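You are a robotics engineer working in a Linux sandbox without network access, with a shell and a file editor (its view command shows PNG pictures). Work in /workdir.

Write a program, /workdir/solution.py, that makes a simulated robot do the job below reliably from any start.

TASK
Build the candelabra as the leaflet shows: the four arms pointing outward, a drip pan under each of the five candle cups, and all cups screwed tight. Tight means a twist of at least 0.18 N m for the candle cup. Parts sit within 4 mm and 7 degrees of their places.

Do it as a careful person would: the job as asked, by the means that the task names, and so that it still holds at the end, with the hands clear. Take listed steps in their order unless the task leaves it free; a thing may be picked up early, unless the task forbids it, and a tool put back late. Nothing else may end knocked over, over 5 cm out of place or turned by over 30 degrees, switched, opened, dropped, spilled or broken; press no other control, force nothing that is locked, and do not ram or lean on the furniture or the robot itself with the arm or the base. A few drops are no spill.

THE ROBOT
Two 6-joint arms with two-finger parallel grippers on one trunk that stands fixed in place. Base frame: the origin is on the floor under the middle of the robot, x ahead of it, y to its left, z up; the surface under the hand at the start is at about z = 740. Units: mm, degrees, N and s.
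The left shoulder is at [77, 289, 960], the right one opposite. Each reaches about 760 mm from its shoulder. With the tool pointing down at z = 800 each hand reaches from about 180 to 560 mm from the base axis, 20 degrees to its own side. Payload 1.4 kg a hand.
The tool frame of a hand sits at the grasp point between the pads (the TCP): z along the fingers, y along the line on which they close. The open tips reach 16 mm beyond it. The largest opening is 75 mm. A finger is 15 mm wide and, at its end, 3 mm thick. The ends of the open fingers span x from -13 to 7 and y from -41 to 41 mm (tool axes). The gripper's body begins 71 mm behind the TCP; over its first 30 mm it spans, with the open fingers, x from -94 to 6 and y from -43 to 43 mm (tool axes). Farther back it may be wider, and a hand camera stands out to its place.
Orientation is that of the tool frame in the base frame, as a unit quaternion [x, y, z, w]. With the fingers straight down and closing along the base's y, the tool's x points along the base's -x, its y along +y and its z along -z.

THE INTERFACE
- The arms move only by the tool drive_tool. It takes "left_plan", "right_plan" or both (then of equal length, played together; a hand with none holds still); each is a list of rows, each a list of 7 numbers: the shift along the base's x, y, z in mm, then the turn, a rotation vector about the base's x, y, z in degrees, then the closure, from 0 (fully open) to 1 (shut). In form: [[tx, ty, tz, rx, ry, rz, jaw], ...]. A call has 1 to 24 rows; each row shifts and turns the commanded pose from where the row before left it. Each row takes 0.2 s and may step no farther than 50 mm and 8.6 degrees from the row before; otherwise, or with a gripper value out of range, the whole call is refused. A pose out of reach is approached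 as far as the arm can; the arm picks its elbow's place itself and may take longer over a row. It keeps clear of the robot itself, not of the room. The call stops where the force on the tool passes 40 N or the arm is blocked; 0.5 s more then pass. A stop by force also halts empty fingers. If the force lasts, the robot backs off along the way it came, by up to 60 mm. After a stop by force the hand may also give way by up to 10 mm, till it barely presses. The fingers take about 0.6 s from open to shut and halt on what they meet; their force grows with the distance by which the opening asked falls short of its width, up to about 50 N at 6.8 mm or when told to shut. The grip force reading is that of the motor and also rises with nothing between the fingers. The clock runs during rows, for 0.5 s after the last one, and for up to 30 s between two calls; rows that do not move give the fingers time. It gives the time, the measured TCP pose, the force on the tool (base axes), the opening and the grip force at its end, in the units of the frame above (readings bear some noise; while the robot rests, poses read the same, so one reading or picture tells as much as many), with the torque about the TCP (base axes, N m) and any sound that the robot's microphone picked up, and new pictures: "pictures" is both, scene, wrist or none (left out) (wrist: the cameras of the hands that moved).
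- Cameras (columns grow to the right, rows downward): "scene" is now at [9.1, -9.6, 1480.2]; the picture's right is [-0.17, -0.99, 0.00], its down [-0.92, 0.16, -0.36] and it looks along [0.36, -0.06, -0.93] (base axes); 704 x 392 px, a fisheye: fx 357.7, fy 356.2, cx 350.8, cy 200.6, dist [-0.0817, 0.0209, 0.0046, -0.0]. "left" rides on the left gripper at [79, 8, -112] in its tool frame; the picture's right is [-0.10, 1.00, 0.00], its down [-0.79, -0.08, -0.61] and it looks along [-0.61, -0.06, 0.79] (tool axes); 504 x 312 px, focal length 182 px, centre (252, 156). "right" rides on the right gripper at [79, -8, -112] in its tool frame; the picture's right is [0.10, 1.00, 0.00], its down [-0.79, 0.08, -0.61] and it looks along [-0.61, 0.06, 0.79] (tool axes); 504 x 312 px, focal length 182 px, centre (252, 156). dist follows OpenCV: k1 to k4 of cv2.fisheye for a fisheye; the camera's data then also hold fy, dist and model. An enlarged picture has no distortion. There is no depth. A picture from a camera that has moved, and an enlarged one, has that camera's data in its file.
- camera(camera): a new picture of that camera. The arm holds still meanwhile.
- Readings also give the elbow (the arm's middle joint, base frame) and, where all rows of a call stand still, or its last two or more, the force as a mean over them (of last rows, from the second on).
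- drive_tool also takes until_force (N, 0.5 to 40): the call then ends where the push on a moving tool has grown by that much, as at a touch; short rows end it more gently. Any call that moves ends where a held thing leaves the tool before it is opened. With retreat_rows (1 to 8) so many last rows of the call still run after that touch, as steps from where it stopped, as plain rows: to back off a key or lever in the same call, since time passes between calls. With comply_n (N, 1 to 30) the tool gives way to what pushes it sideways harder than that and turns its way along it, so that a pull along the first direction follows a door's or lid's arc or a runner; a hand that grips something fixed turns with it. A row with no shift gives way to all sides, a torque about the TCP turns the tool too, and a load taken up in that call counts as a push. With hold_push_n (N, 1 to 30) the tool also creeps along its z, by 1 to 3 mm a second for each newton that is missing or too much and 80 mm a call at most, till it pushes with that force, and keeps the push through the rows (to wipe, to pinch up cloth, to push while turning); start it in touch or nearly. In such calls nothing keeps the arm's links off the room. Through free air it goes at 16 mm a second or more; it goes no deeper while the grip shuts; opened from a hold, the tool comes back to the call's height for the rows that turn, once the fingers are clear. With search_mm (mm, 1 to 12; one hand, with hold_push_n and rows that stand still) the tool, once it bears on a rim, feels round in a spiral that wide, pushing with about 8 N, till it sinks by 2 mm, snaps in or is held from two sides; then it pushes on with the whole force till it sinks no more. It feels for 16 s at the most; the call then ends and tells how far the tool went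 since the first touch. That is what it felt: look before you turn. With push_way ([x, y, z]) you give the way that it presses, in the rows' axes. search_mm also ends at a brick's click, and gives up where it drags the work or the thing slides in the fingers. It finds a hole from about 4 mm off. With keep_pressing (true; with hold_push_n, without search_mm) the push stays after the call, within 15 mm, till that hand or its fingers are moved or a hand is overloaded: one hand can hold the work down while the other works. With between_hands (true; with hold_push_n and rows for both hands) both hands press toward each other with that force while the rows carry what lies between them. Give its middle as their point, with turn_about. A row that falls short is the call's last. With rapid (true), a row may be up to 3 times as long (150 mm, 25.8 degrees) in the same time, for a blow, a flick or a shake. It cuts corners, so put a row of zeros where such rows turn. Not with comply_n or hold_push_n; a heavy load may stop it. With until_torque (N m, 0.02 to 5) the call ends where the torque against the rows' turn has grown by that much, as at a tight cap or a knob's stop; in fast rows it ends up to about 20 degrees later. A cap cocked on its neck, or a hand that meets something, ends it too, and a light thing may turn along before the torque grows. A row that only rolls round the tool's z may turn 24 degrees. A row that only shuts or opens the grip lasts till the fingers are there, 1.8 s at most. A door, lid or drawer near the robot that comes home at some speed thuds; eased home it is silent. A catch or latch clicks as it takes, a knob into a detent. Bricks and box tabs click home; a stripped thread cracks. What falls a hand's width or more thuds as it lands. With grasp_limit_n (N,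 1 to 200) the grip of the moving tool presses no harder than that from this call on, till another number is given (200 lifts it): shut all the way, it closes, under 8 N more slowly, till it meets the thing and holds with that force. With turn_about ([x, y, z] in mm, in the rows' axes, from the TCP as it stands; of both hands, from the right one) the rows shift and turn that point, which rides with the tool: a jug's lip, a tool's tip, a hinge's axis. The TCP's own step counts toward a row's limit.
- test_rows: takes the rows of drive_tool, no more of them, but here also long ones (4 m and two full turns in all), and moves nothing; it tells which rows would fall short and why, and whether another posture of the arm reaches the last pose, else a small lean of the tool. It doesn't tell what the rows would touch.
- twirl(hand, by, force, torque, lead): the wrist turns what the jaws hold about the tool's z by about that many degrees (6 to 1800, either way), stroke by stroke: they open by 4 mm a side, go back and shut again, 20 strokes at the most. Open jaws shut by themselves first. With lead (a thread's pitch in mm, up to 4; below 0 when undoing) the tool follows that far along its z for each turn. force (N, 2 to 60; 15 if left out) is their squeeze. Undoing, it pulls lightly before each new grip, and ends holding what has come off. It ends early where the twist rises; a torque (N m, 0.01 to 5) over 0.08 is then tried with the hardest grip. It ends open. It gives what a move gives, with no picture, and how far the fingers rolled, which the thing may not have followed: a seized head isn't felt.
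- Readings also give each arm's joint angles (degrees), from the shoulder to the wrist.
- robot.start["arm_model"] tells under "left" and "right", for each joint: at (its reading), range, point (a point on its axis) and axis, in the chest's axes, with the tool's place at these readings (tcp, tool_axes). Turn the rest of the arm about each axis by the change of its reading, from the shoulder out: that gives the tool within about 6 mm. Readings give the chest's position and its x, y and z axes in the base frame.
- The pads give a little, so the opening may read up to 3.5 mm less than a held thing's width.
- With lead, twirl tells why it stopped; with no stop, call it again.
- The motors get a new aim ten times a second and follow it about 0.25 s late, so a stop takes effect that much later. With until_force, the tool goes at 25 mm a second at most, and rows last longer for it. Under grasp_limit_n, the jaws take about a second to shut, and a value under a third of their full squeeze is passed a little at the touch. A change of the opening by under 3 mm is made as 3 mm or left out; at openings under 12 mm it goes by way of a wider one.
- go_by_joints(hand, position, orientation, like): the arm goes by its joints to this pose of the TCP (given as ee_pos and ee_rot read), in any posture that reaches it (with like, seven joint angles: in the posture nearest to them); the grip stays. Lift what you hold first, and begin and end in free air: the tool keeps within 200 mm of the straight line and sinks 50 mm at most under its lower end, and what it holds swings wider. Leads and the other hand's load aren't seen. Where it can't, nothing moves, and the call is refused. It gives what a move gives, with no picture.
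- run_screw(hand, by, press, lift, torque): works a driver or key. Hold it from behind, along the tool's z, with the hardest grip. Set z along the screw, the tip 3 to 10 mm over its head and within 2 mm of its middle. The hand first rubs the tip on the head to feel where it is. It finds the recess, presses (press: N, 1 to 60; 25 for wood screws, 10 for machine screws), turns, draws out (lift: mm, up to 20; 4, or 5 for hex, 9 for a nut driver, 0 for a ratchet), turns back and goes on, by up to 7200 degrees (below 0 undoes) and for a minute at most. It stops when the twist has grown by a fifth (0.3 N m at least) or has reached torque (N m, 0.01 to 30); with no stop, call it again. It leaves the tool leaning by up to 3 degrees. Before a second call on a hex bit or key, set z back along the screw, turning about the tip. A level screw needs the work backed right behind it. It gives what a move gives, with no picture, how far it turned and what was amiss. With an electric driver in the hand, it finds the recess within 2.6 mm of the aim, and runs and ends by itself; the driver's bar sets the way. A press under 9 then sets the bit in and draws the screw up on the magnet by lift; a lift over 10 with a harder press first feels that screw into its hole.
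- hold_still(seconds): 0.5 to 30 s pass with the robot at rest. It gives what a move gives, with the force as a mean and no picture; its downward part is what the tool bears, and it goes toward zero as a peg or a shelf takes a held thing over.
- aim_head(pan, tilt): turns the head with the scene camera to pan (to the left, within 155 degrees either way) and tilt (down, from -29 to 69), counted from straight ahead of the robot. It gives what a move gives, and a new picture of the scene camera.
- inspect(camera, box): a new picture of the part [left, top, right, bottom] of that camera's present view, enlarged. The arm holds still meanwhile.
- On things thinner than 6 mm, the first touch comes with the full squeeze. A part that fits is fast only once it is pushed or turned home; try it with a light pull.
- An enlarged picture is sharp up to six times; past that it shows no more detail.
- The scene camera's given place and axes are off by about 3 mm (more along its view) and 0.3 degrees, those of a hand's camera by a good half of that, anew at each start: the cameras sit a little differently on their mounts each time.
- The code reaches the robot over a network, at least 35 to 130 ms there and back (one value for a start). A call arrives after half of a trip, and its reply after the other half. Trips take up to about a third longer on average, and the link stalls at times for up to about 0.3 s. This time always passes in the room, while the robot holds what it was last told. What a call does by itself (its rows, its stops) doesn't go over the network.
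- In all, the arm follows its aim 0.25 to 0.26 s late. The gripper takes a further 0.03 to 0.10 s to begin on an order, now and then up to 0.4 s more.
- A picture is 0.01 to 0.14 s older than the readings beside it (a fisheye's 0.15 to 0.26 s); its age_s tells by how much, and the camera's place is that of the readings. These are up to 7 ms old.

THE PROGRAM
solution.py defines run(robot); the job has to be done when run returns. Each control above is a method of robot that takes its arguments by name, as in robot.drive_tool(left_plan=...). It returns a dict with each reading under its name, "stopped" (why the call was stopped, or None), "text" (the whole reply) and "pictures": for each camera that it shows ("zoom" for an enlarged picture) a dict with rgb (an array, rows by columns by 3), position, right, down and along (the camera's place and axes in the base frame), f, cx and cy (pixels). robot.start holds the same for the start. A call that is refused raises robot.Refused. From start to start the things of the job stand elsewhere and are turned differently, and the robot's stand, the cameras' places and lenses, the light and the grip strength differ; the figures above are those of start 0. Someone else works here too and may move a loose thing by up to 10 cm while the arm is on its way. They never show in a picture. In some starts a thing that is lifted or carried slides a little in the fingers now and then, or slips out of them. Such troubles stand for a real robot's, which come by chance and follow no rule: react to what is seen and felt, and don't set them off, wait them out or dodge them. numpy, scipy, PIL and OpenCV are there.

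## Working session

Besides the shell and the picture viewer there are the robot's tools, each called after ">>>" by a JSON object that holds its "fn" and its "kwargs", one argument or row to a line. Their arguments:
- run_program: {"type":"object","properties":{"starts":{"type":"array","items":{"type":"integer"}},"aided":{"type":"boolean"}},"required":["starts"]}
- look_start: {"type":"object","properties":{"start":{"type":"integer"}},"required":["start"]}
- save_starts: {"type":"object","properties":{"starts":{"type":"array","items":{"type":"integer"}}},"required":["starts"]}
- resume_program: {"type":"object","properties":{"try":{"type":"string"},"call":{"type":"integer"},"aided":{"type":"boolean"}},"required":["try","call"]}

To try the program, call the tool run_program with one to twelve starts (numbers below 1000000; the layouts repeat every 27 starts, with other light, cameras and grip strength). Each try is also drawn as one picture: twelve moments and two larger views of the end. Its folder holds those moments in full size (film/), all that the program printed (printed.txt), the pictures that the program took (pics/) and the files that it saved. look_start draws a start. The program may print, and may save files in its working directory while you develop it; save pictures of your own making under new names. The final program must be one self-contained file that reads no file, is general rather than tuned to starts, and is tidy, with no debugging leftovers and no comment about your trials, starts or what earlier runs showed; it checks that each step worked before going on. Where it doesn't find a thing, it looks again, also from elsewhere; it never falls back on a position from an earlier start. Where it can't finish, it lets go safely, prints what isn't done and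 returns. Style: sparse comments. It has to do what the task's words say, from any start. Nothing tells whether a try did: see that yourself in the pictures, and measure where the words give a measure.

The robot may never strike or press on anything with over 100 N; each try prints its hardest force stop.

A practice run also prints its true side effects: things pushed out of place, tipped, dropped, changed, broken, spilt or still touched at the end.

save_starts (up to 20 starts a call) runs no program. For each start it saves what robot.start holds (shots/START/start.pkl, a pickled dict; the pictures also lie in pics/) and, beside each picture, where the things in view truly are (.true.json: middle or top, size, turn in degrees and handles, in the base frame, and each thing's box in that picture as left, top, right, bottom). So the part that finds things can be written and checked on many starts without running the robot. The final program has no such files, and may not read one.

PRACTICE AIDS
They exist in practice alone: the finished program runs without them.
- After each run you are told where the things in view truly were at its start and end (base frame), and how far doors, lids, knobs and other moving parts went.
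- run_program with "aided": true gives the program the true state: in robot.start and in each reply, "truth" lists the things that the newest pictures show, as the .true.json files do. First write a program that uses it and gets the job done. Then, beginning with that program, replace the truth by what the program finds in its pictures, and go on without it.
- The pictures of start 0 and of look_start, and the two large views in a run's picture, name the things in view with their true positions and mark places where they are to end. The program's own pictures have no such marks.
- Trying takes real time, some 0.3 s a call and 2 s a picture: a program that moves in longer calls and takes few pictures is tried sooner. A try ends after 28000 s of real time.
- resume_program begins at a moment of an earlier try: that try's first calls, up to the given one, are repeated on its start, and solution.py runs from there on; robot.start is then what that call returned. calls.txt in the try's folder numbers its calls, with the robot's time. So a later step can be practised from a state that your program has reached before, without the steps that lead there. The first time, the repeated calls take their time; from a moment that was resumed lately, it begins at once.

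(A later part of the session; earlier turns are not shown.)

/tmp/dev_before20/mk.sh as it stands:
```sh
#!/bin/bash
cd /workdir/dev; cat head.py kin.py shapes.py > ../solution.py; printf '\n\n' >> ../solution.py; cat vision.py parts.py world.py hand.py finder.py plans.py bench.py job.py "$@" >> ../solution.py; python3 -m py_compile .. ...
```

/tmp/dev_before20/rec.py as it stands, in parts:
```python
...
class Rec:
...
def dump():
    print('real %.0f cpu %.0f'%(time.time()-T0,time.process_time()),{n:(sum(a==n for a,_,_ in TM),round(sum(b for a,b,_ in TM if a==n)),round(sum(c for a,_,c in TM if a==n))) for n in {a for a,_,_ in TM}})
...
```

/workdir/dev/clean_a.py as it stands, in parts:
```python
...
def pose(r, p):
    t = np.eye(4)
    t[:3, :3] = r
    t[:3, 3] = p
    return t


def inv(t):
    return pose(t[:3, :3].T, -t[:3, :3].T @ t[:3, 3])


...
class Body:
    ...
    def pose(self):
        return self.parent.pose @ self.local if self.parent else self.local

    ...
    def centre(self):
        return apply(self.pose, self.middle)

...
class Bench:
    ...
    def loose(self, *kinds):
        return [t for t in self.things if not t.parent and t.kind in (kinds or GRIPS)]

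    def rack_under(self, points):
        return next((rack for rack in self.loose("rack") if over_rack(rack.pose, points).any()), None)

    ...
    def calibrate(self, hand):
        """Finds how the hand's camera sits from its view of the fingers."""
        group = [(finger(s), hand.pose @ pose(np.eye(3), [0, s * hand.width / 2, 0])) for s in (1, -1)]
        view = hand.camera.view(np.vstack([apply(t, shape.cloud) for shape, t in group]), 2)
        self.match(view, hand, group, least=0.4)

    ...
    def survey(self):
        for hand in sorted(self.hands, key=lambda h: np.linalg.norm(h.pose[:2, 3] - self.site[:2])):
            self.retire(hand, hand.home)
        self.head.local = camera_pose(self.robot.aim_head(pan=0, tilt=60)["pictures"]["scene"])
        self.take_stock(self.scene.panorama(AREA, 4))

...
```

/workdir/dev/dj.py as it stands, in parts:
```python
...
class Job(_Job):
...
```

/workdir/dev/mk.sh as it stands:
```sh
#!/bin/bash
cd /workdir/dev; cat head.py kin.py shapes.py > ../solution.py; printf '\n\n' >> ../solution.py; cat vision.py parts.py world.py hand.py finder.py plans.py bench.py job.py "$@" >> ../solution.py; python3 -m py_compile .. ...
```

View /tmp/m.png

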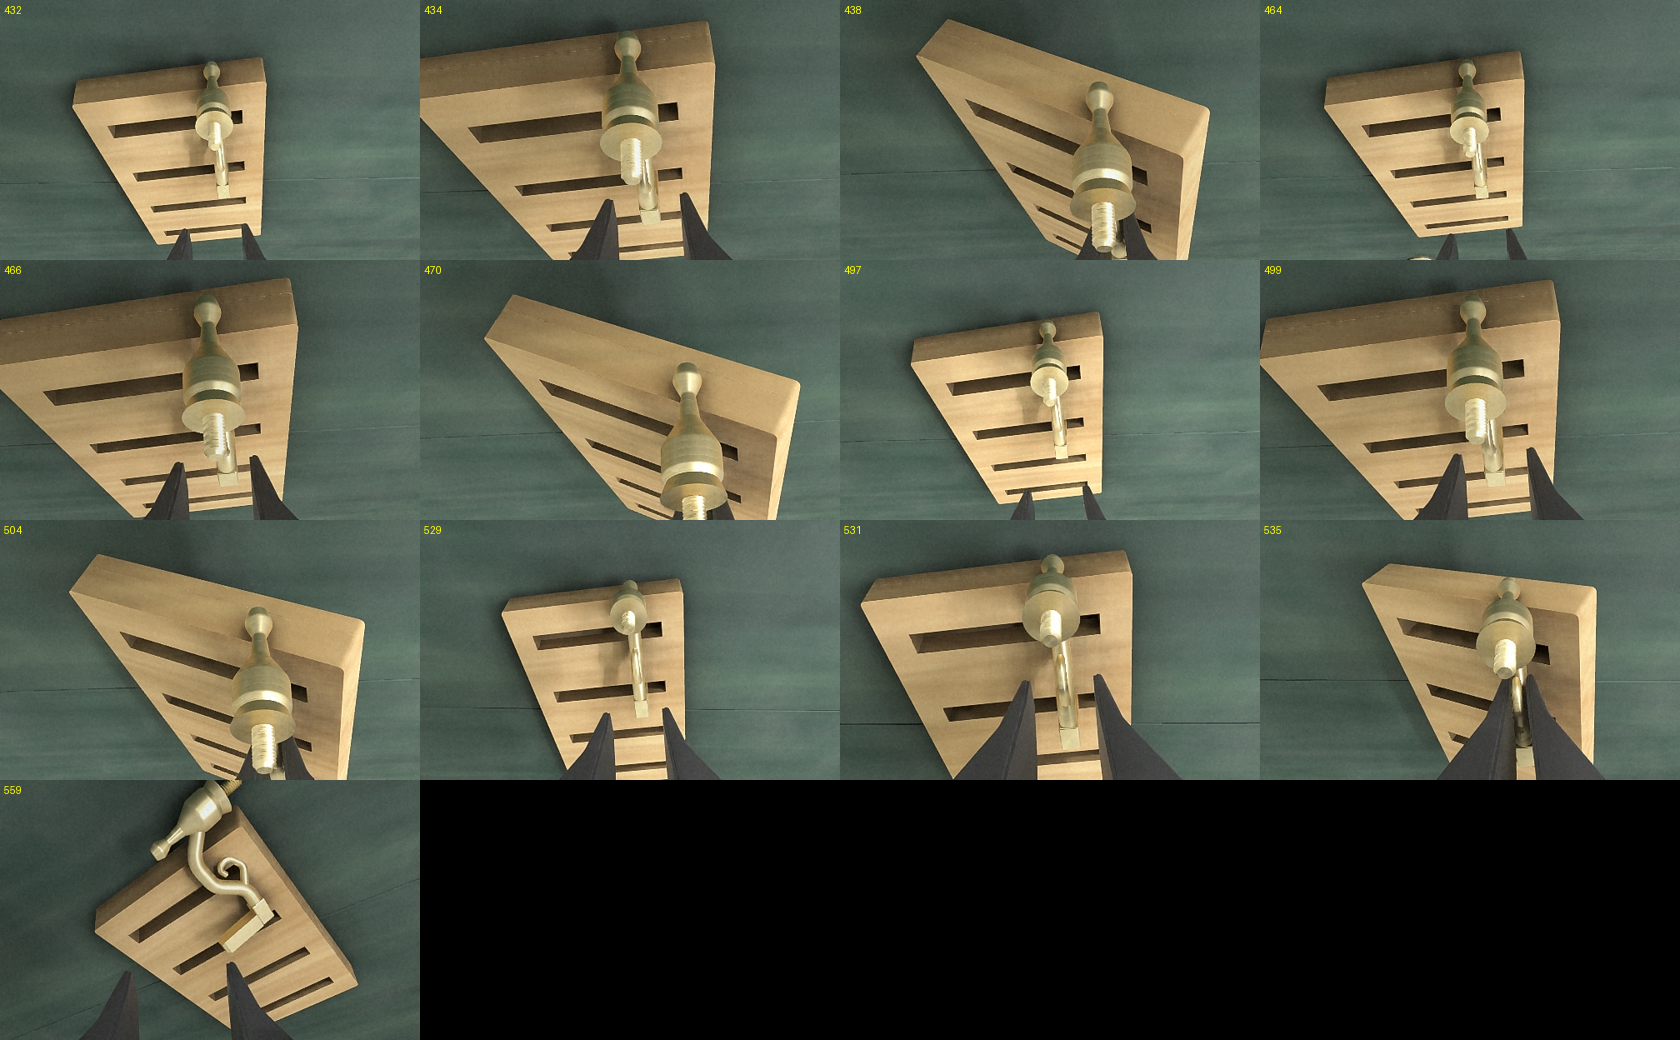

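```bash
cd /workdir/dev; cat rec.py; cat > /tmp/t.py <<'E'
def run(robot):
    robot=Rec(robot); j=Job(robot)
    for h in j.hands: j.calibrate(h)
    j.survey()
    rack=j.loose('rack')[0]
    for t in j.loose('arm'):
        if j.rack_under(t.cloud): _print(t.centre.round(1),t.pose[:3,:3].round(2).tolist(),(inv(rack.pose)@t.pose)[:3,3].round(1))
    _print([t for t in robot.last.get('truth') or [] if 'scroll' in t['name']][:4])
    dump()
E
./mk.sh rec.py dj.py /tmp/t.py
```

```text
import pickle, time, json, builtins
TM=[]; T0=time.time(); REPLAY=None
def seq(fn):
    with open(fn,'rb') as f:
        while True:
            try: yield pickle.load(f)
            except EOFError: return
def strip(r):
    r=dict(r); r['pictures']={k:{a:(b if a!='rgb' else cv2.imencode('.png',b[...,::-1])[1]) for a,b in p.items()} for k,p in (r.get('pictures') or {}).items()}; return r
def unstrip(r):
    r=dict(r); r['pictures']={k:{a:(b if a!='rgb' else cv2.imdecode(b,1)[...,::-1].copy()) for a,b in p.items()} for k,p in r['pictures'].items()}; return r
class Rec:
    def __init__(s,robot):
        s.r=robot; s.Refused=robot.Refused; s.n=0; s.clock=0; s.f=open('log.seq','wb'); s.left=0; s.start=robot.start
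        if REPLAY: s.old=seq('/workdir/runs/%s/log.seq'%REPLAY[0]); s.left=REPLAY[1]; s.start=unstrip(next(s.old)[2])
        pickle.dump(('start',{},strip(s.start)),s.f)
    def __getattr__(s,name):
        def g(**kw):
            t0=time.time(); c0=s.clock
            if s.n<s.left:
                e=next(s.old); r=unstrip(e[2]); assert e[0]==name,(s.n,name,e[0])
            else: r=getattr(s.r,name)(**kw); TM.append((name,time.time()-t0,r.get('clock',c0)-c0))
            s.n+=1; s.clock=r.get('clock',s.clock); s.last=r; pickle.dump((name,kw,strip(r)),s.f); s.f.flush()
            if r.get('stopped'): print('   STOP',s.n,name,r['stopped'][:150])
            if 'heard' in r: print('   HEARD',s.n,r['heard'])
            return r
        return g
def dump():
    print('real %.0f cpu %.0f'%(time.time()-T0,time.process_time()),{n:(sum(a==n for a,_,_ in TM),round(sum(b for a,b,_ in TM if a==n)),round(sum(c for a,_,c in TM if a==n))) for n in {a for a,_,_ in TM}})
np.set_printoptions(suppress=True,precision=2,linewidth=170)
def draw(view,group,others=(),im=None,k=1.0,col=(0,0,255)):
    if im is None: im=cv2.resize(view.rgb[...,::-1],None,fx=k,fy=k,interpolation=cv2.INTER_CUBIC)
    p,d,l=view.edges(group,others)
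    for a,b in zip(view.project(p-d*l[:,None]*.25),view.project(p+d*l[:,None]*.25)):
        cv2.line(im,tuple(int(v) for v in ((a+.5)*k-.5)*16),tuple(int(v) for v in ((b+.5)*k-.5)*16),col,1,cv2.LINE_AA,4)
    return im
```

>>> {"fn": "resume_program", "kwargs": {
  "try": "033_start24",
  "call": 502,
  "aided": true
}}

```text
start 24: the program crashed; ended at 665 s after 0 calls; force stops 0; side effects: none; picture: runs/034_start24/film.png
truly, at the start (base frame, mm): candelabra foot middle [468.0, 17.0, 830.0], turned -93.0 degrees; chased stem middle [585.0, 207.0, 762.0], turned 91.0 degrees; blue bead middle [661.0, 282.0, 749.0], turned -59.0 degrees; arm hub middle [403.0, 451.0, 753.0], turned -89.0 degrees; flanged neck middle [648.0, 201.0, 758.0], turned -114.0 degrees; scrolled arm middle [354.0, 101.0, 766.0], turned 88.0 degrees; drip pan middle [437.0, -109.0, 746.0], turned -60.0 degrees; scrolled arm middle [385.0, 265.0, 773.0], turned -173.0 degrees; drip pan middle [516.0, -194.0, 746.0], turned 27.0 degrees; scrolled arm middle [596.0, 67.0, 766.0], turned 77.0 degrees; drip pan middle [414.0, -260.0, 746.0], turned -13.0 degrees; scrolled arm middle [328.0, 192.0, 766.0], turned 93.0 degrees; drip pan middle [575.0, -58.0, 746.0], turned -14.0 degrees; drip pan middle [348.0, -71.0, 746.0], turned 94.0 degrees; candle cup middle [373.0, -406.0, 756.0], turned -135.0 degrees; candle cup middle [525.0, -281.0, 756.0], turned -66.0 degrees
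truly, at the end (base frame, mm): candelabra foot middle [398.0, -31.0, 830.0], turned -93.0 degrees; chased stem middle [399.0, -31.0, 796.0], turned 59.0 degrees; blue bead middle [398.0, -32.0, 828.0], turned -110.0 degrees; arm hub middle [398.0, -31.0, 850.0], turned -133.0 degrees; flanged neck middle [648.0, 201.0, 758.0], turned -114.0 degrees; scrolled arm middle [365.0, -66.0, 864.0], turned -133.0 degrees; drip pan middle [480.0, -375.0, 746.0], turned -100.0 degrees; scrolled arm middle [379.0, 284.0, 759.0], turned -173.0 degrees; drip pan middle [516.0, -194.0, 746.0], turned 27.0 degrees; scrolled arm middle [431.0, 4.0, 865.0], turned 47.0 degrees; drip pan middle [414.0, -260.0, 746.0], turned -13.0 degrees; scrolled arm middle [434.0, -64.0, 864.0], turned -43.0 degrees; drip pan middle [575.0, -58.0, 746.0], turned -14.0 degrees; drip pan middle [421.0, -497.0, 746.0], turned 23.0 degrees; candle cup middle [373.0, -406.0, 756.0], turned -135.0 degrees; candle cup middle [525.0, -281.0, 756.0], turned -66.0 degrees
Traceback (most recent call last):
  File "solution.py", line 2338, in run
    robot=Rec(robot); j=Job(robot)
                        ~~~^^^^^^^
  File "solution.py", line 1655, in __init__
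    super().__init__(robot)
    ~~~~~~~~~~~~~~~~^^^^^^^
  File "solution.py", line 1250, in __init__
    self.hands = [Hand(robot, self.belief, side) for side in ("left", "right")]
                  ~~~~^^^^^^^^^^^^^^^^^^^^^^^^^^
  File "solution.py", line 700, in __init__
    mount = inv(self.read) @ camera_pose(robot.start["pictures"][side])
                                         ~~~~~~~~~~~~~~~~~~~~~~~^^^^^^
KeyError: 'left'
```

```bash
cd /workdir/dev; cp clean_a.py ../solution.py; md5sum ../solution.py clean_a.py; ls; wc -l *.py | tail -50; cat mk.sh
```

```text
57bfb5125af510bd272e2185178a2fd1  ../solution.py
57bfb5125af510bd272e2185178a2fd1  clean_a.py
F.npy
an1.py
an10.py
an2.py
an3.py
an4.py
an5.py
an6.py
an7.py
an8.py
an9.py
base.py
bench.py
clean_a.py
d7.py
dbg.py
dims.json
dims0.py
dims_new.json
dj.py
e1.py
e2.py
e3.py
finder.py
h1.py
h2.py
hand.py
head.py
inj.py
ins.py
job.py
kin.py
lay.py
ld.py
lg.py
mk.sh
mock.py
mock2.py
mock3.py
old
old16
old19
old20
old21
old22
old23
old26
old27
old28
parts.py
plans.py
pv.py
rec.py
rp.py
sh.sh
shapes.py
sight.pkl
t.py
t2.py
t3.py
t4.py
t_rack.py
tr.py
vision.py
world.py
x1.py
x2.py
x3.py
x4.py
x5.py
x6.py
x7.py
x8.py
    32 an8.py
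    15 an9.py
    60 base.py
   434 bench.py
  2214 clean_a.py
     6 d7.py
    12 dbg.py
    29 dims0.py
    84 dj.py
    15 e1.py
    23 e2.py
    36 e3.py
   182 finder.py
    15 h1.py
     8 h2.py
   264 hand.py
    12 head.py
    19 inj.py
     9 ins.py
   584 job.py
   121 kin.py
    17 lay.py
    10 ld.py
    13 lg.py
    84 mock.py
    36 mock2.py
     9 mock3.py
    44 parts.py
   158 plans.py
    19 pv.py
    38 rec.py
    22 rp.py
   101 shapes.py
    15 t.py
    13 t2.py
    10 t3.py
     9 t4.py
    25 t_rack.py
     7 tr.py
   168 vision.py
   144 world.py
    75 x1.py
    15 x2.py
    13 x3.py
    26 x4.py
    24 x5.py
    32 x6.py
    11 x7.py
    14 x8.py
  5596 total
#!/bin/bash
cd /workdir/dev; cat head.py kin.py shapes.py > ../solution.py; printf '\n\n' >> ../solution.py; cat vision.py parts.py world.py hand.py finder.py plans.py bench.py job.py "$@" >> ../solution.py; python3 -m py_compile ../solution.py; rm -rf ../__pycache__
```

```bash
cd /workdir/dev; cat bench.py
```

```text
AREA = np.array([(x, y, TABLE) for x in (180, 470, 800) for y in (-760, 0, 760)])
PLATFORM = np.mgrid[110:161:50, -415:416:18, 865:894:28].reshape(3, -1).T.astype(float)
RACK_RISE = 7.0
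HEIGHTS = TABLE + np.array([0, 90, 130, 180, 230, 270, 310, 350])
# Where an idle hand may watch from: bearing, distance and height from the site, and how far it points past it.
POSTS = [(100, 260, 245, 27), (70, 260, 245, 35), (105, 310, 295, 27), (70, 310, 295, 40), (125, 310, 295, 15)]
Route = namedtuple("Route", "lack readings poses gaps", defaults=[None] * 3)


class Failed(Exception):
    pass


def placed(things):
    return [(t.shape, t.pose) for t in things]


def over_rack(rack, points):
    return (np.abs(apply(inv(rack), points)[..., :2]) < [51, 81]).all(-1)


def walls(table):
    """Points over the table's far edge, and over its side edges up to the robot."""
    corners = cv2.boxPoints(cv2.minAreaRect(table[:, :2].astype(np.float32)))
    corners[np.argsort(corners[:, 0])[:2], 0] = 100
    edges = sorted(zip(corners, np.roll(corners, 1, 0)), key=lambda e: e[0][0] + e[1][0])[1:]
    return np.array([(*p, z) for a, b in edges for p in np.linspace(a, b, 36) for z in np.arange(TABLE, TABLE + 330, 35)])


class Space:
    """Tells how far a hand and its load would be from the points and the table."""

    def __init__(self, hand, points):
        self.load = apply(hand.held.local, hand.held.shape.cloud) if hand.held else None
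        if hand.held and hand.droop:
            self.load = np.vstack([self.load, self.load + hand.droop * UP])
        self.hand, self.points, self.tree = hand, points, cKDTree(points)

    def gap(self, at, narrow, wide, most=26):
        least = clearance(self.hand, at, self.points, narrow, wide, most)
        if self.load is None:
            return least
        load = apply(at, self.load)
        return min(least, load[:, 2].min() - TABLE, self.tree.query(load, distance_upper_bound=most)[0].min())


class Bench:
    """The robot and what it knows of the table."""

    def __init__(self, robot):
        self.robot, self.belief, self.things = robot, Belief(), []
        self.hands = [Hand(robot, self.belief, side) for side in ("left", "right")]
        self.head = Body(self.belief, None, camera_pose(robot.start["pictures"]["scene"]), spread(0, 0))
        self.scene = Camera(robot, self.belief, "scene", self.head, np.eye(4), spread([2.5, 2.5, 4], 0.3))
        self.table, self.leaflet, self.fixtures, self.site = None, None, PLATFORM, np.array([345, 0, TABLE])
        self.foot, self.spare = None, 1.0

    def other(self, hand):
        return self.hands[hand is self.hands[0]]

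    def loose(self, *kinds):
        return [t for t in self.things if not t.parent and t.kind in (kinds or GRIPS)]

    def rack_under(self, points):
        return next((rack for rack in self.loose("rack") if over_rack(rack.pose, points).any()), None)

    def inside(self, p):
        """How far a point is within the table's edge."""
        return cv2.pointPolygonTest(self.table[:, :2].astype(np.float32), (float(p[0]), float(p[1])), True)

    def blind(self, points, view):
        return np.any([h.covers(points, view.at[:3, 3], h.camera is view.camera) for h in self.hands], 0)

    def picture(self, camera, points, margin):
        view = camera.view(points, margin)
        view.blind = self.blind
        return view

    def relative(self, body, other, pivot):
        h = body.twist(pivot) - other.twist(pivot)
        return h, h @ self.belief.cov @ h.T

    def match(self, view, body, group, others=(), prior=None, least=0.5):
        """Lays a body's shapes over a picture; a good fit corrects it and the camera."""
        view.at, pivot = view.camera.pose, body.centre
        h, cov = self.relative(body, view.camera, pivot)
        prior = 1.5 * cov + spread(0.4, 0.4) if prior is None else prior
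        fit = locate(view, group, pivot, prior, others)
        fit.good = fit.quality > least and fit.support > 4 and fit.x @ np.linalg.solve(prior, fit.x) < 30
        if fit.good:
            sharp = np.linalg.inv(fit.cov)
            info = sharp - np.linalg.inv(prior)
            # Errors of the shape and of the edges do not average out, least of all in depth.
            trust = 1 / (1 + np.trace(info[:3, :3]) * (0.1 ** 2 + (0.3 / view.scale(pivot)) ** 2) / 2)
            depth = np.r_[pivot - view.at[:3, 3], 0, 0, 0] * 0.2 / max(shape.radius for shape, _ in group)
            damp = trust * np.linalg.inv(np.eye(6) + trust * info @ np.outer(depth, depth))
            self.belief.update(h, damp @ info, damp @ sharp @ fit.x)
        return fit

    def see(self, view, thing, prior=None, least=0.5):
        return self.match(view, thing, placed([thing]), placed(t for t in self.things if t is not thing), prior, least).good

    def work(self):
        return [t for t in self.things if t.built]

    def see_work(self, view):
        work = self.work()
        return self.match(view, self.foot, placed(work), placed(t for t in self.things if t not in work)).good

    def shake(self):
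        """Allows for the work having been jogged."""
        self.foot.loosen(spread([0.6, 0.6, 0], [0, 0, 1.5]))
        for arm in (t for t in self.work() if t.kind == "arm"):
            arm.sit(arm.parent, arm.local)

    def find_work(self, view):
        """Finds anew how the work is turned."""
        if any(t.kind == "arm" for t in self.work()):
            doubt, start = spread([4, 4, 0.5], [0.2, 0.2, 4]), self.foot.local
            turns = [pose(rz(turn), 0) for turn in range(-30, 31, 6)]
            groups = [[(shape, start @ turn @ inv(start) @ t) for shape, t in placed(self.work())] for turn in turns]
            fits = [locate(view, group, self.foot.centre, doubt, (), 1) for group in groups]
            fit, turn = max(zip(fits, turns), key=lambda pair: pair[0].quality)
            if fit.quality > 0.45:
                self.foot.put(None, aligned(fit.move @ start @ turn, UP), doubt)
                self.see_work(view)

    def look(self, camera, thing, margin=10):
        return self.see(self.picture(camera, thing.cloud, margin), thing)

    def better_pose(self, view, thing, tries):
        """Of the tries, each a pose and a doubt, one that fits the picture clearly better than the first."""
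        shape, others = thing.shape, placed(t for t in self.things if t is not thing)
        view.at = view.camera.pose
        fits = [locate(view, [(shape, t)], apply(t, shape.middle), doubt, others, 1) for t, doubt in tries]
        ranks = np.array([fit.quality * min(1, fit.support / 15) for fit in fits])
        best = np.argmax(ranks)
        return (fits[best].move @ tries[best][0], tries[best][1]) if ranks[best] > max(0.55, ranks[0] + 0.04) else None

    def rematch(self, view, thing):
        """Tries the other ways in which a loose thing may rest about its place."""
        by_rack = any(np.linalg.norm(rack.cloud - thing.centre, axis=1).min() < 35 for rack in self.loose("rack"))
        tries = [(pose(rz(turn), [*thing.centre[:2], z]) @ rest, doubt + spread([4, 4, 1], 0))
                 for kind, rest, doubt, turns in USUAL + ODD if kind == thing.kind
                 for turn in turns for z in (TABLE, TABLE + 18)[:1 + by_rack]]
        if better := self.better_pose(view, thing, [(thing.pose, PROPPED), *tries]):
            thing.put(None, *better)

    def calibrate(self, hand):
        """Finds how the hand's camera sits from its view of the fingers."""
        group = [(finger(s), hand.pose @ pose(np.eye(3), [0, s * hand.width / 2, 0])) for s in (1, -1)]
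        view = hand.camera.view(np.vstack([apply(t, shape.cloud) for shape, t in group]), 2)
        self.match(view, hand, group, least=0.4)

    def furnish(self, table, leaflet):
        self.table, self.leaflet, self.fixtures = table, leaflet, np.vstack([PLATFORM, leaflet, walls(table)])
        for hand in self.hands:
            hand.chain.wall = max(400, (hand.sign * table[:, 1]).max())

    def take_stock(self, view):
        """Checks the known things against a large picture, and adds or moves them to fit it."""
        finder = Finder(view)
        if self.table is None:
            self.furnish(*finder.furniture())
        finder.prepare(self.table, self.leaflet)
        self.find_work(view)
        unseen = [t for t in self.things if not t.parent and not self.see(view, t)]
        gone = [t for t in unseen if finder.gone(t.shape, t.pose)]
        found = finder.search([(t.kind, t.pose) for t in self.things if t not in unseen])
        racks = [s.pose for s in found if s.kind == "rack"] + [t.pose for t in self.loose("rack")]
        for kind, t, doubt, _ in sorted(found, key=lambda s: -s.rank):
            if kind == "arm" and (share := max((over_rack(r, apply(t, SHAPES[kind].cloud)).mean() for r in racks), default=0)):
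                ray, doubt = view.at[:3, 3] - t[:3, 3], PROPPED
                if share > 0.3 and t[2, 2] > 0.9:
                    t = moved(t, ray / ray[2] * max(0, TABLE + RACK_RISE - t[2, 3]))
            vague = doubt + spread([30, 30, 0], 0)
            alike = [u for u in unseen if u.kind == kind]
            lacking = sum(u.kind == kind for u in self.things) < COUNTS[kind]
            if lacking and not any(np.linalg.norm(u.pose[:3, 3] - t[:3, 3]) < 30 for u in alike):
                thing = Thing(self.belief, kind, t, vague)
                self.things.append(thing)
            elif alike:
                thing = min(alike, key=lambda u: np.linalg.norm(u.pose[:3, 3] - t[:3, 3]) - 100 * (u in gone))
                unseen.remove(thing)
                thing.put(None, pose(thing.pose[:3, :3], t[:3, 3]) if thing.built else t, vague)
            else:
                continue
            if not self.see(view, thing, doubt, 0.35):
                thing.put(None, thing.local, doubt)
        self.things = [t for t in self.things if t.built or t not in unseen or t not in gone]

    def survey(self):
        for hand in sorted(self.hands, key=lambda h: np.linalg.norm(h.pose[:2, 3] - self.site[:2])):
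            self.retire(hand, hand.home)
        self.head.local = camera_pose(self.robot.aim_head(pan=0, tilt=60)["pictures"]["scene"])
        self.take_stock(self.scene.panorama(AREA, 4))

    def retire(self, hand, post):
        if gap_between(hand.pose, post)[0] > 20:
            other = self.other(hand)
            points = np.vstack([self.obstacles(), other.bulk(other.pose)])
            self.run_along(hand, self.route(hand, post, points, OPEN), OPEN)

    def park(self, hand, busy=(), focus=None):
        """Sends an idle hand to a post clear of the other hand's poses, with a view of the focus past the first of them."""
        def merit(post):
            score = 0.15 * (gap_between(hand.pose, post)[0] < 20) - np.linalg.norm(post[:3, 3] - self.site) / 700
            if focus is None:
                return score
            eye, back = (post @ hand.camera.local)[:3, 3], inv(busy[0])
            hidden = np.any([crossed(hand_planes(20, 45), apply(back, focus), apply(back, eye), 3),
                             *(t.hides(focus, eye) for t in self.work())], 0)
            sideways = abs(busy[0][:3, 1] @ (focus[0] - eye)) / np.linalg.norm(focus[0] - eye)
            return score + (1 - hidden.mean()) * (1 + sideways)

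        clear, other = [], self.other(hand)
        for turn, away, height, past in POSTS:
            post = pose(tool_rot(hand.sign * (turn + past - 180), 47), self.site + rz(hand.sign * turn) @ [away, 0, height])
            if hand.chain.room(hand.joints_for(post)) > 5 and hand.gap(post, self.fixtures) > 5:
                points = hand.bulk(post)
                clear += [post] * all(other.gap(at, points) > 5 for at in [other.pose, *busy])
        self.retire(hand, max(clear, key=merit, default=hand.home))

    def obstacles(self, skip=None):
        return np.vstack([self.fixtures, *(t.cloud for t in self.things if t is not skip)])

    def low_courses(self, hand, goal):
        """Joints to pass so that a load stays low, and rises only beside the site and well within the table's edge."""
        start, bend = hand.pose, min(SWAYING + 3, hand.joints_for(goal)[2])
        spots = [self.site + radius * way for radius in (135, 175, 215) for way in SPINS[::2, :3, 0]]
        spots.sort(key=lambda p: np.hypot(*(p - start[:3, 3])[:2]) + 2 * np.hypot(*(p - goal[:3, 3])[:2])
                   - 4 * min(self.inside(p), 240))
        low = start[2, 3] + 20
        for spot, top in itertools.product(spots, goal[2, 3] + np.array([4, 30, 65])):
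            column = hand.joints_for(np.array([pose(goal[:3, :3], [*spot[:2], z]) for z in np.linspace(low, top, 4)]))
            if hand.chain.room(column).min() > 3 and column[:, 2].min() > bend:
                yield [*hand.lifted(start, low), *column, *hand.lifted(goal, top)[::-1]]

    def courses(self, hand, goal):
        """Joints to pass on the way to the goal, the lowest ways first."""
        ends = hand.pose, goal
        if hand.held and goal[2, 3] > hand.pose[2, 3] + 60:
            yield from itertools.islice(self.low_courses(hand, goal), 30)
        outward = [rz(bearing(t[:3, 3] - self.site - 30 * t[:3, 2]))[:, 0] for t in ends]
        for (inward, aside), height in itertools.product([(0, 0), (0.12, 0), (0, 45), (0.25, 0)], HEIGHTS):
            up, down = (hand.lifted(t, height, inward, aside * out) for t, out in zip(ends, outward))
            yield [*up, *down[::-1]]

    def route(self, hand, goal, points, opening):
        """The lowest clear way to the goal, or else the one that lacks the least room."""
        if not hand.reaches(goal):
            raise Failed("a pose was out of reach")
        end = hand.chain.solve(hand.reading_for(goal))
        start, space, best = hand.pose, Space(hand, points), Route(np.inf)
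        widths = sorted([hand.width, opening or hand.width])
        first, last = space.gap(start, hand.width, hand.width), space.gap(goal, *widths)
        for course in self.courses(hand, goal):
            stops = [hand.q, *course, end]
            way = [q for a, b in zip(stops, stops[1:])
                   for q in np.linspace(a, b, int(np.linalg.norm((b - a) / [4.5, 4.5, 5, 8, 8, 8])) + 2)[1:]]
            readings, poses, gaps, lack = [hand.chain.forward(q)[0] for q in way], [], [first], 0
            for i, (q, reading) in enumerate(zip(way, readings)):
                at = shifted(hand.error_basis(q) @ hand.error, reading[:3, 3]) @ reading
                wanted = min(25, first - 3 + 0.15 * gap_between(at, start)[0], last - 3 + 0.15 * gap_between(at, goal)[0])
                poses.append(at)
                gaps.append(space.gap(at, *(widths if i >= len(way) // 3 else [hand.width] * 2)))
                lack = max(lack, wanted - gaps[-1])
                if lack >= best.lack:
                    break
            best = min(best, Route(lack, readings, poses, np.array(gaps)), key=lambda route: route.lack)
            if lack <= 2:
                break
        return best

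    def run_along(self, hand, route, opening):
        """Follows a route, the slower the less room there is."""
        pace = np.interp(ndimage.minimum_filter1d(route.gaps, 4)[1:], [8, 25], [0.2, 1])
        if hand.follow(route.readings, 45 * pace, 8.4 * pace, opening):
            raise Failed("a move was stopped")

    def travel(self, hand, goal, opening=None, onward=()):
        """Goes to the goal, with the other hand clear of the way and of the poses that follow."""
        hand.goal = goal
        route = self.route(hand, goal, self.obstacles(hand.held), opening)
        if route.lack > 10 and route.gaps.min() < 5:
            raise Failed("no way was clear")
        self.park(self.other(hand), [*route.poses, *onward])
        self.run_along(hand, route, opening)
        if not hand.settle(goal, 3, 1.5):
            raise Failed("a hand did not get to its place")

    def plan(self, thing, goals):
        """For each goal the cheapest grasp that serves both here and there."""
        best, families, others = [Plan(np.inf)] * len(goals), grasps(thing), self.obstacles(thing)
        every = np.vstack([others, thing.cloud])
        every = every[np.linalg.norm(every - thing.centre, axis=1) < 420]
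        # An arm that stands across a slot jams in it unless it is lifted near its peg.
        if (rack := self.rack_under(thing.pose[:3, 3])) and abs(rack.pose[:3, 0] @ thing.pose[:3, 0]) < 0.9:
            families = [(cost + 15 * (width > 10), tools, width) for cost, tools, width in families]
        for hand in sorted(self.hands, key=lambda h: -h.sign * thing.centre[1]):
            for cost, tools, width in families:
                start = cheapest(hand, approach(tools), cost, every, width, False, max(p.cost for p in best), self.spare)
                for k, goal in enumerate(goals if start.opening else ()):
                    ways = goal.ways @ inv(thing.pose) @ tools[0]
                    end = cheapest(hand, ways, start.cost + goal.costs, others, width, True, best[k].cost)
                    if end.opening:
                        best[k] = Plan(end.cost, hand, tools[start.index], width, start.opening, end.index)
        return best

    def ending(self, hand, goal):
        """The best way to the goal for what the hand holds: the thing's last pose, and the opening to let go with."""
        ways = goal.ways @ inv(hand.held.local)
        end = cheapest(hand, ways, goal.costs, self.obstacles(hand.held), hand.grasped, True, spare=0.1)
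        if not end.opening:
            raise Failed(f"the {hand.held.kind} was badly held")
        return goal.ways[end.index, 0], end.opening

    def jog(self, thing, doubt):
        """Allows for a thing having moved; a held one stays midway between the pads."""
        thing.loosen(doubt)
        for hand in (h for h in self.hands if h.held is thing):
            pinch, across = apply(thing.pose, hand.pinch), np.r_[hand.pose[:3, 1], 0, 0, 0]
            info = np.outer(across, across) / 0.15 ** 2
            self.belief.update(self.relative(thing, hand, pinch)[0], info, info[:, :3] @ (hand.pose[:3, 3] - pinch))

    def holds(self, hand):
        """Finds anew how the thing sits in the fingers; if it is not seen there, it may hang lower."""
        thing, hand.droop = hand.held, 0
        for camera in (hand.camera, self.other(hand).camera, self.scene) if hand.gripping else ():
            view = self.picture(camera, thing.cloud, 12)
            self.jog(thing, spread(0.7, 1.5))
            if self.see(view, thing, least=0.7):
                return True
            pinch, across = apply(thing.pose, hand.pinch), hand.pose[:3, 1]
            slides = [shifted(np.r_[0, 0, 0, np.radians(turn) * across], pinch) @ thing.pose for turn in range(-32, 33, 8)]
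            if better := self.better_pose(view, thing, [(thing.pose, spread(1, 1.5)), *((t, spread(3, 4)) for t in slides)]):
                thing.put(hand, inv(hand.pose) @ better[0], spread(2, 3))
            if self.see(view, thing):
                return True
        hand.droop = thing.shape.radius
        return False

    def check_hold(self, hand):
        if not self.holds(hand):
            raise Failed(f"the {hand.held.kind} slipped")

    def sight_loose(self, hand, thing):
        """Finds a thing and its neighbours from above it."""
        view = self.picture(hand.camera, thing.cloud, 35)
        if thing.pose[2, 2] < 0.9 or not self.see(view, thing):
            thing.loosen(spread([6, 6, 0], [0, 0, 8]))
            if not thing.built:
                self.rematch(view, thing)
            if not self.see(view, thing):
                raise Failed(f"the {thing.kind} was not in its place")
        for near in self.things:
            if near is not thing and not near.parent and np.linalg.norm(near.centre - thing.centre) < 50 + near.shape.radius:
                self.see(view, near)

    def take(self, thing, plan):
        """Shuts the fingers on a thing, guided by the hand's camera."""
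        hand, then = plan.hand, thing.pose

        def grasp():
            now = thing.pose
            if thing.shape.round:
                now = aligned(pose(then[:3, :3], now[:3, 3]), now[:3, 2])
            tool = now @ inv(then) @ plan.tool
            if gap_between(tool, plan.tool)[1] > 25 or np.isinf(effort(hand, tool[None, None], 0)):
                raise Failed(f"the {thing.kind} was turned")
            if hand_gap(tool, self.obstacles(thing), plan.opening, plan.opening) < -0.5:
                raise Failed(f"something was too near the {thing.kind}")
            return tool

        self.travel(hand, standoff(plan.tool), plan.opening, [plan.tool])
        self.sight_loose(hand, thing)
        stopped = hand.move(standoff(grasp(), 45), standoff(grasp(), 18))
        if not self.look(hand.camera, thing, 12):
            self.sight_loose(hand, thing)
        if stopped or hand.move(standoff(grasp(), 14), grasp(), mm=6) or not hand.settle(grasp(), 1.2, 1):
            raise Failed(f"the hand met something by the {thing.kind}")
        local, hand.found = inv(hand.pose) @ thing.pose, thing.pose[:3, :3]
        hand.pinch = apply(inv(thing.pose) @ grasp(), 8 * UP)
        hand.grip(0, grasp_limit_n=200)
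        if not -4.5 < hand.width - plan.width < 3:
            hand.grip(plan.opening)
            raise Failed(f"the fingers missed the {thing.kind}")
        thing.put(hand, local, spread([1.2, 1, 1.2], [1.5, 3, 1.5]))
        hand.held, hand.grasped = thing, plan.width

    def pick(self, thing, plan):
        self.take(thing, plan)
        hand, tool, place = plan.hand, plan.hand.pose, thing.pose
        if rack := self.rack_under(thing.cloud):
            hand.move(raised(tool, 24), standoff(tool), mm=5)
            rack.loosen(spread([3, 3, 0], [0, 0, 3]))
            if not any(self.look(camera, rack) for camera in (hand.camera, self.scene)):
                hand.move(raised(tool, 24), mm=5, until_force=12)
                hand.tare()
                hand.lower(tool)
                thing.put(None, place, PROPPED)
                self.release(hand, plan.opening, 50)
                raise Failed(f"the {thing.kind} stuck in the rack")
        else:
            hand.move(raised(tool, 14), standoff(tool))
        self.check_hold(hand)

    def release(self, hand, opening, rise):
        hand.held = None
        hand.grip(opening)
        hand.move(raised(hand.pose, rise), mm=16)

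    def stand(self, hand, opening):
        """Lets go of a thing that rests on the table, and checks that it stays."""
        thing = hand.held
        local = moved(levelled(thing.shape, thing.pose[:3, :3]), [*thing.centre[:2], TABLE])
        thing.put(None, local, ON_TABLE if local[2, 2] > 0.9 else LYING)
        self.release(hand, opening, 50)
        if not self.look(hand.camera, thing, 20):
            raise Failed(f"the {thing.kind} did not stay where it was put")

    def put_down(self, hand, goal):
        """Sets the held thing on the table by touch."""
        spot, opening = self.ending(hand, goal)
        self.travel(hand, raised(spot, 55) @ inv(hand.held.local))
        if self.holds(hand) and gap_between(hand.held.pose, spot)[1] < 20:
            hand.settle(raised(spot, 50) @ inv(hand.held.local), 1.5, 0.5)
        hand.tare()
        hand.lower(raised(hand.pose, TABLE - 6 - hand.held.cloud[:, 2].min()))
        if not hand.gripping:
            raise Failed(f"the {hand.held.kind} slipped")
        self.stand(hand, opening)
```

```bash
cd /workdir/dev; cat plans.py
```

```text
X, Y = np.eye(3)[:2]
# Where the pads take a part: x and z on it, how far the tips go past that, its width, the line they close on, and a cost.
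GRIPS = {
    "foot": [(0, 112, 13, 5.6, Y, 0), (0, 135, 13, 5.6, Y, 3), (0, 160, 13, 5.6, Y, 8)],
    "stem": [(0, 18, 10, 30.4, Y, 0), (0, 22.5, 10, 45, UP, 4)], "bead": [(0, 11, 7, 35, Y, 0)],
    "hub": [(0, 15, 10, 46.3, Y, 0)], "neck": [(0, 16.5, 7, 22.2, Y, 0)],
    "pan": [(0, 12, 7.5, 48, Y, 0)], "cup": [(0, 25, 12, 29, Y, 0), (0, 16.5, 12, 33, UP, 8)],
    "arm": [(32, 15, 9, 7.2, Y, 0.5), (26, 18, 11, 7.2, Y, 0), (39, 14, 8, 7.2, Y, 1.5), (21, 23, 12, 7.2, Y, 0),
            (0, 17, 8, 8, X, 9), (44, 14, 8, 7.2, UP, 8), *((STUD, 33, 8, 16, rz(turn)[1], 8) for turn in range(0, 180, 30))],
}
LEANS = {"foot": 38, "stem": 40, "bead": 32, "hub": 22, "arm": 22, "neck": 20, "pan": 15, "cup": 12}
TURNS = np.arange(0, 360, 10)
SPINS = np.array([pose(rz(turn), 0) for turn in TURNS])
ROD, CUP_REST = 180.0, 3.9

# A goal's ways are rows of poses that a part passes through, each beginning with its last.
Goal = namedtuple("Goal", "ways costs")
Choice = namedtuple("Choice", "cost index opening")
Plan = namedtuple("Plan", "cost hand tool width opening index", defaults=[None] * 5)


def aligned(t, axis):
    """The pose turned the least so that its z lies along the axis."""
    c = np.cross(t[:3, 2], axis)
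    size = np.linalg.norm(c) + 1e-9
    return pose(rot(c / size * np.arctan2(size, t[:3, 2] @ axis)) @ t[:3, :3], t[:3, 3])


def swung(t, about, deg):
    return about @ pose(rz(deg), 0) @ inv(about) @ t


def standoff(t, height=62):
    return moved(t, height * (UP - 0.6 * t[..., :3, 2] * [1, 1, 0]))


def approach(tools):
    return np.stack([standoff(tools, height) for height in (0, 20, 40, 62)], -3)


def levelled(shape, r):
    """A part resting at the origin, upright if it nearly is so."""
    t = aligned(pose(r, 0), UP) if r[2, 2] > 0.9 else pose(r, 0)
    return moved(t, -np.r_[apply(t, shape.middle)[:2], apply(t, shape.p)[:, 2].min()])


def grasp_pose(contact, past, across, lean):
    """The tool pose that closes along across, with the contact mid-pad and the tips that far below it."""
    c, s = np.cos(np.radians(lean)), np.sin(np.radians(lean))
    depth = (past - c - 4 * abs(s)) / (c + 0.35 * s)
    x = np.cross(UP, across) / np.linalg.norm(across[:2])
    r = np.array([x, across, np.cross(x, across)]).T @ ry(-lean)
    return pose(r, contact - r @ [1 - 0.35 * depth, 0, 15 - depth]) if depth > 2.5 else None


def grasps(thing):
    """Ways to take a thing, cheapest first: a cost, tool poses alike but for a turn about its axis, and a width."""
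    t, cloud, found = thing.pose, thing.cloud, []
    standing = abs(t[2, 2]) > 0.8
    spins = t @ SPINS @ inv(t) if standing and thing.shape.round else np.eye(4)[None]
    for x, z, past, width, line, cost in GRIPS[thing.kind]:
        contact, lines = apply(t, np.array([x, 0, z])), [t[:3, :3] @ line]
        if thing.shape.round and not standing and line is Y:
            level = np.cross(t[:3, 2], UP) / np.linalg.norm(t[:2, 2])
            lines = [rot(t[:3, 2] * np.radians(roll)) @ level for roll in (0, -11, 11, -22, 22)]
        for across in (line for line in lines if abs(line[2]) < 0.6):
            deepest = (contact[2] - TABLE - 1.8 - abs(across[2]) * (width / 2 + 8)) / np.linalg.norm(across[:2])
            depths = (past, 6.4, 4.5) if standing else {min(depth, deepest) for depth in (past, 6.4)}
            leans = np.r_[-15 if standing else -40:40:5, 40:56:2]
            for side, lean, depth in itertools.product((1, -1)[:1 + (len(spins) == 1)], leans, depths):
                tool = grasp_pose(contact, depth, side * across, lean)
                if tool is not None and hand_gap(tool, cloud, width, width) > -1.2:
                    awkward = abs(lean - LEANS[thing.kind]) / 6 if standing else abs(lean) / 20 + 10 * abs(across[2])
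                    found.append((cost + awkward + np.interp(depth, [4.5, 6.4, past], [7, 3, 0]), spins @ tool, width))
    return sorted(found, key=lambda g: g[0])


def clearance(hand, at, points, narrow, wide, most=8):
    """How far the hand would be from the points and the table; only its tips may come close to that."""
    heights = hand_corners(at, wide)[:, 2] - TABLE
    tips, body = heights[:64].min(), heights[64:].min()
    return min(hand.gap(at, points, narrow, wide, most), 3 * tips - 1, tips + 4, body - 6)


def effort(hand, ways, spare=1.0):
    """How awkward the ways, each a row of tool poses, are for the joints; ways that failed count as such."""
    q = hand.joints_for(ways)
    room = hand.chain.room(q).min(1)
    stretch = np.maximum(SWAYING + 10 - q[:, 0, 2], 0) + np.maximum(SWAYING - q[..., 2].min(1), 0)
    costs = 0.6 * np.maximum(14 - room, 0) + stretch / 4 + np.abs(q[:, 0, 5]) / 40
    for t in hand.spurned:
        near = np.linalg.norm(ways[:, 0, :2, 3] - t[:2, 3], axis=1) < 50
        costs += 4 * (near & ((ways[:, 0, :3, :3] * t[:3, :3]).sum((1, 2)) > 2.9))
    return np.where(room > 4 * spare, costs, np.inf)


def cheapest(hand, ways, costs, points, width, loaded, bound=np.inf, spare=1.0):
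    """The way that best leaves room for the joints and the hand, and the opening for it; spare scales the least room."""
    best = Choice(bound, None, None)
    if np.min(costs) >= bound:
        return best
    costs = costs + effort(hand, ways, spare)
    for i in np.argsort(costs):
        if costs[i] >= best.cost:
            break
        for slack in (16, 10):
            gap = slack / 2
            for at in ways[i]:
                if gap > 1.5 * spare:
                    gap = min(gap, clearance(hand, at, points, width + slack * (not loaded), width + slack))
            if gap > 1.5 * spare and costs[i] + 48 / gap - 6 < best.cost:
                best = Choice(costs[i] + 48 / gap - 6, i, width + slack)
            if gap >= 5:
                break
    return best


class Seat:
    """A part's place on another one; it begins to go on at the height entry."""

    def __init__(self, kind, parent, place, entry):
        self.kind, self.parent, self.place, self.entry = kind, parent, place, entry
        self.rest, self.thing, self.done = CUP_REST * (kind == "cup"), None, False

    @property
    def pose(self):
        return self.parent.pose @ self.place

    @property
    def mouth(self):
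        return apply(self.pose, self.entry * UP)

    def take(self, thing, height):
        """Takes a thing to sit on the seat, that much above its place."""
        local = raised(self.place, height)
        if thing.shape.round:
            local[:3, :3] = aligned(inv(self.parent.pose) @ thing.pose, UP)[:3, :3]
        thing.sit(self.parent, local)
        thing.built, self.thing = True, thing

    def offset(self, thing):
        """How far the thing is beside and above the seat, and its tilt."""
        t = inv(self.pose) @ thing.pose
        return np.linalg.norm(t[:2, 3]), t[2, 3], np.degrees(np.arccos(min(t[2, 2], 1)))

    def goal(self):
        ways, costs = [], []
        for turn in [0] if self.kind == "arm" else TURNS:
            t = self.pose @ pose(rz(turn), 0)
            # A part on the rod may slide the last of its way; a cup gets its first turn.
            for drop in np.arange(0, np.clip(self.entry - 30, 1, 65), 8):
                ways.append([raised(t, h) for h in np.linspace(drop, self.entry + 30, 4)]
                            + [raised(swung(t, t, deg), h) for deg, h in ((-25, 0), (-50, 0), (-50, 36)) if self.kind == "cup"])
                # The hub's sockets lie best on the diagonals.
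                costs.append(drop / 8 + (self.kind == "hub") * abs(bearing(t[:3, 0]) % 90 - 45) / 6)
        return Goal(np.array(ways), np.array(costs))
```

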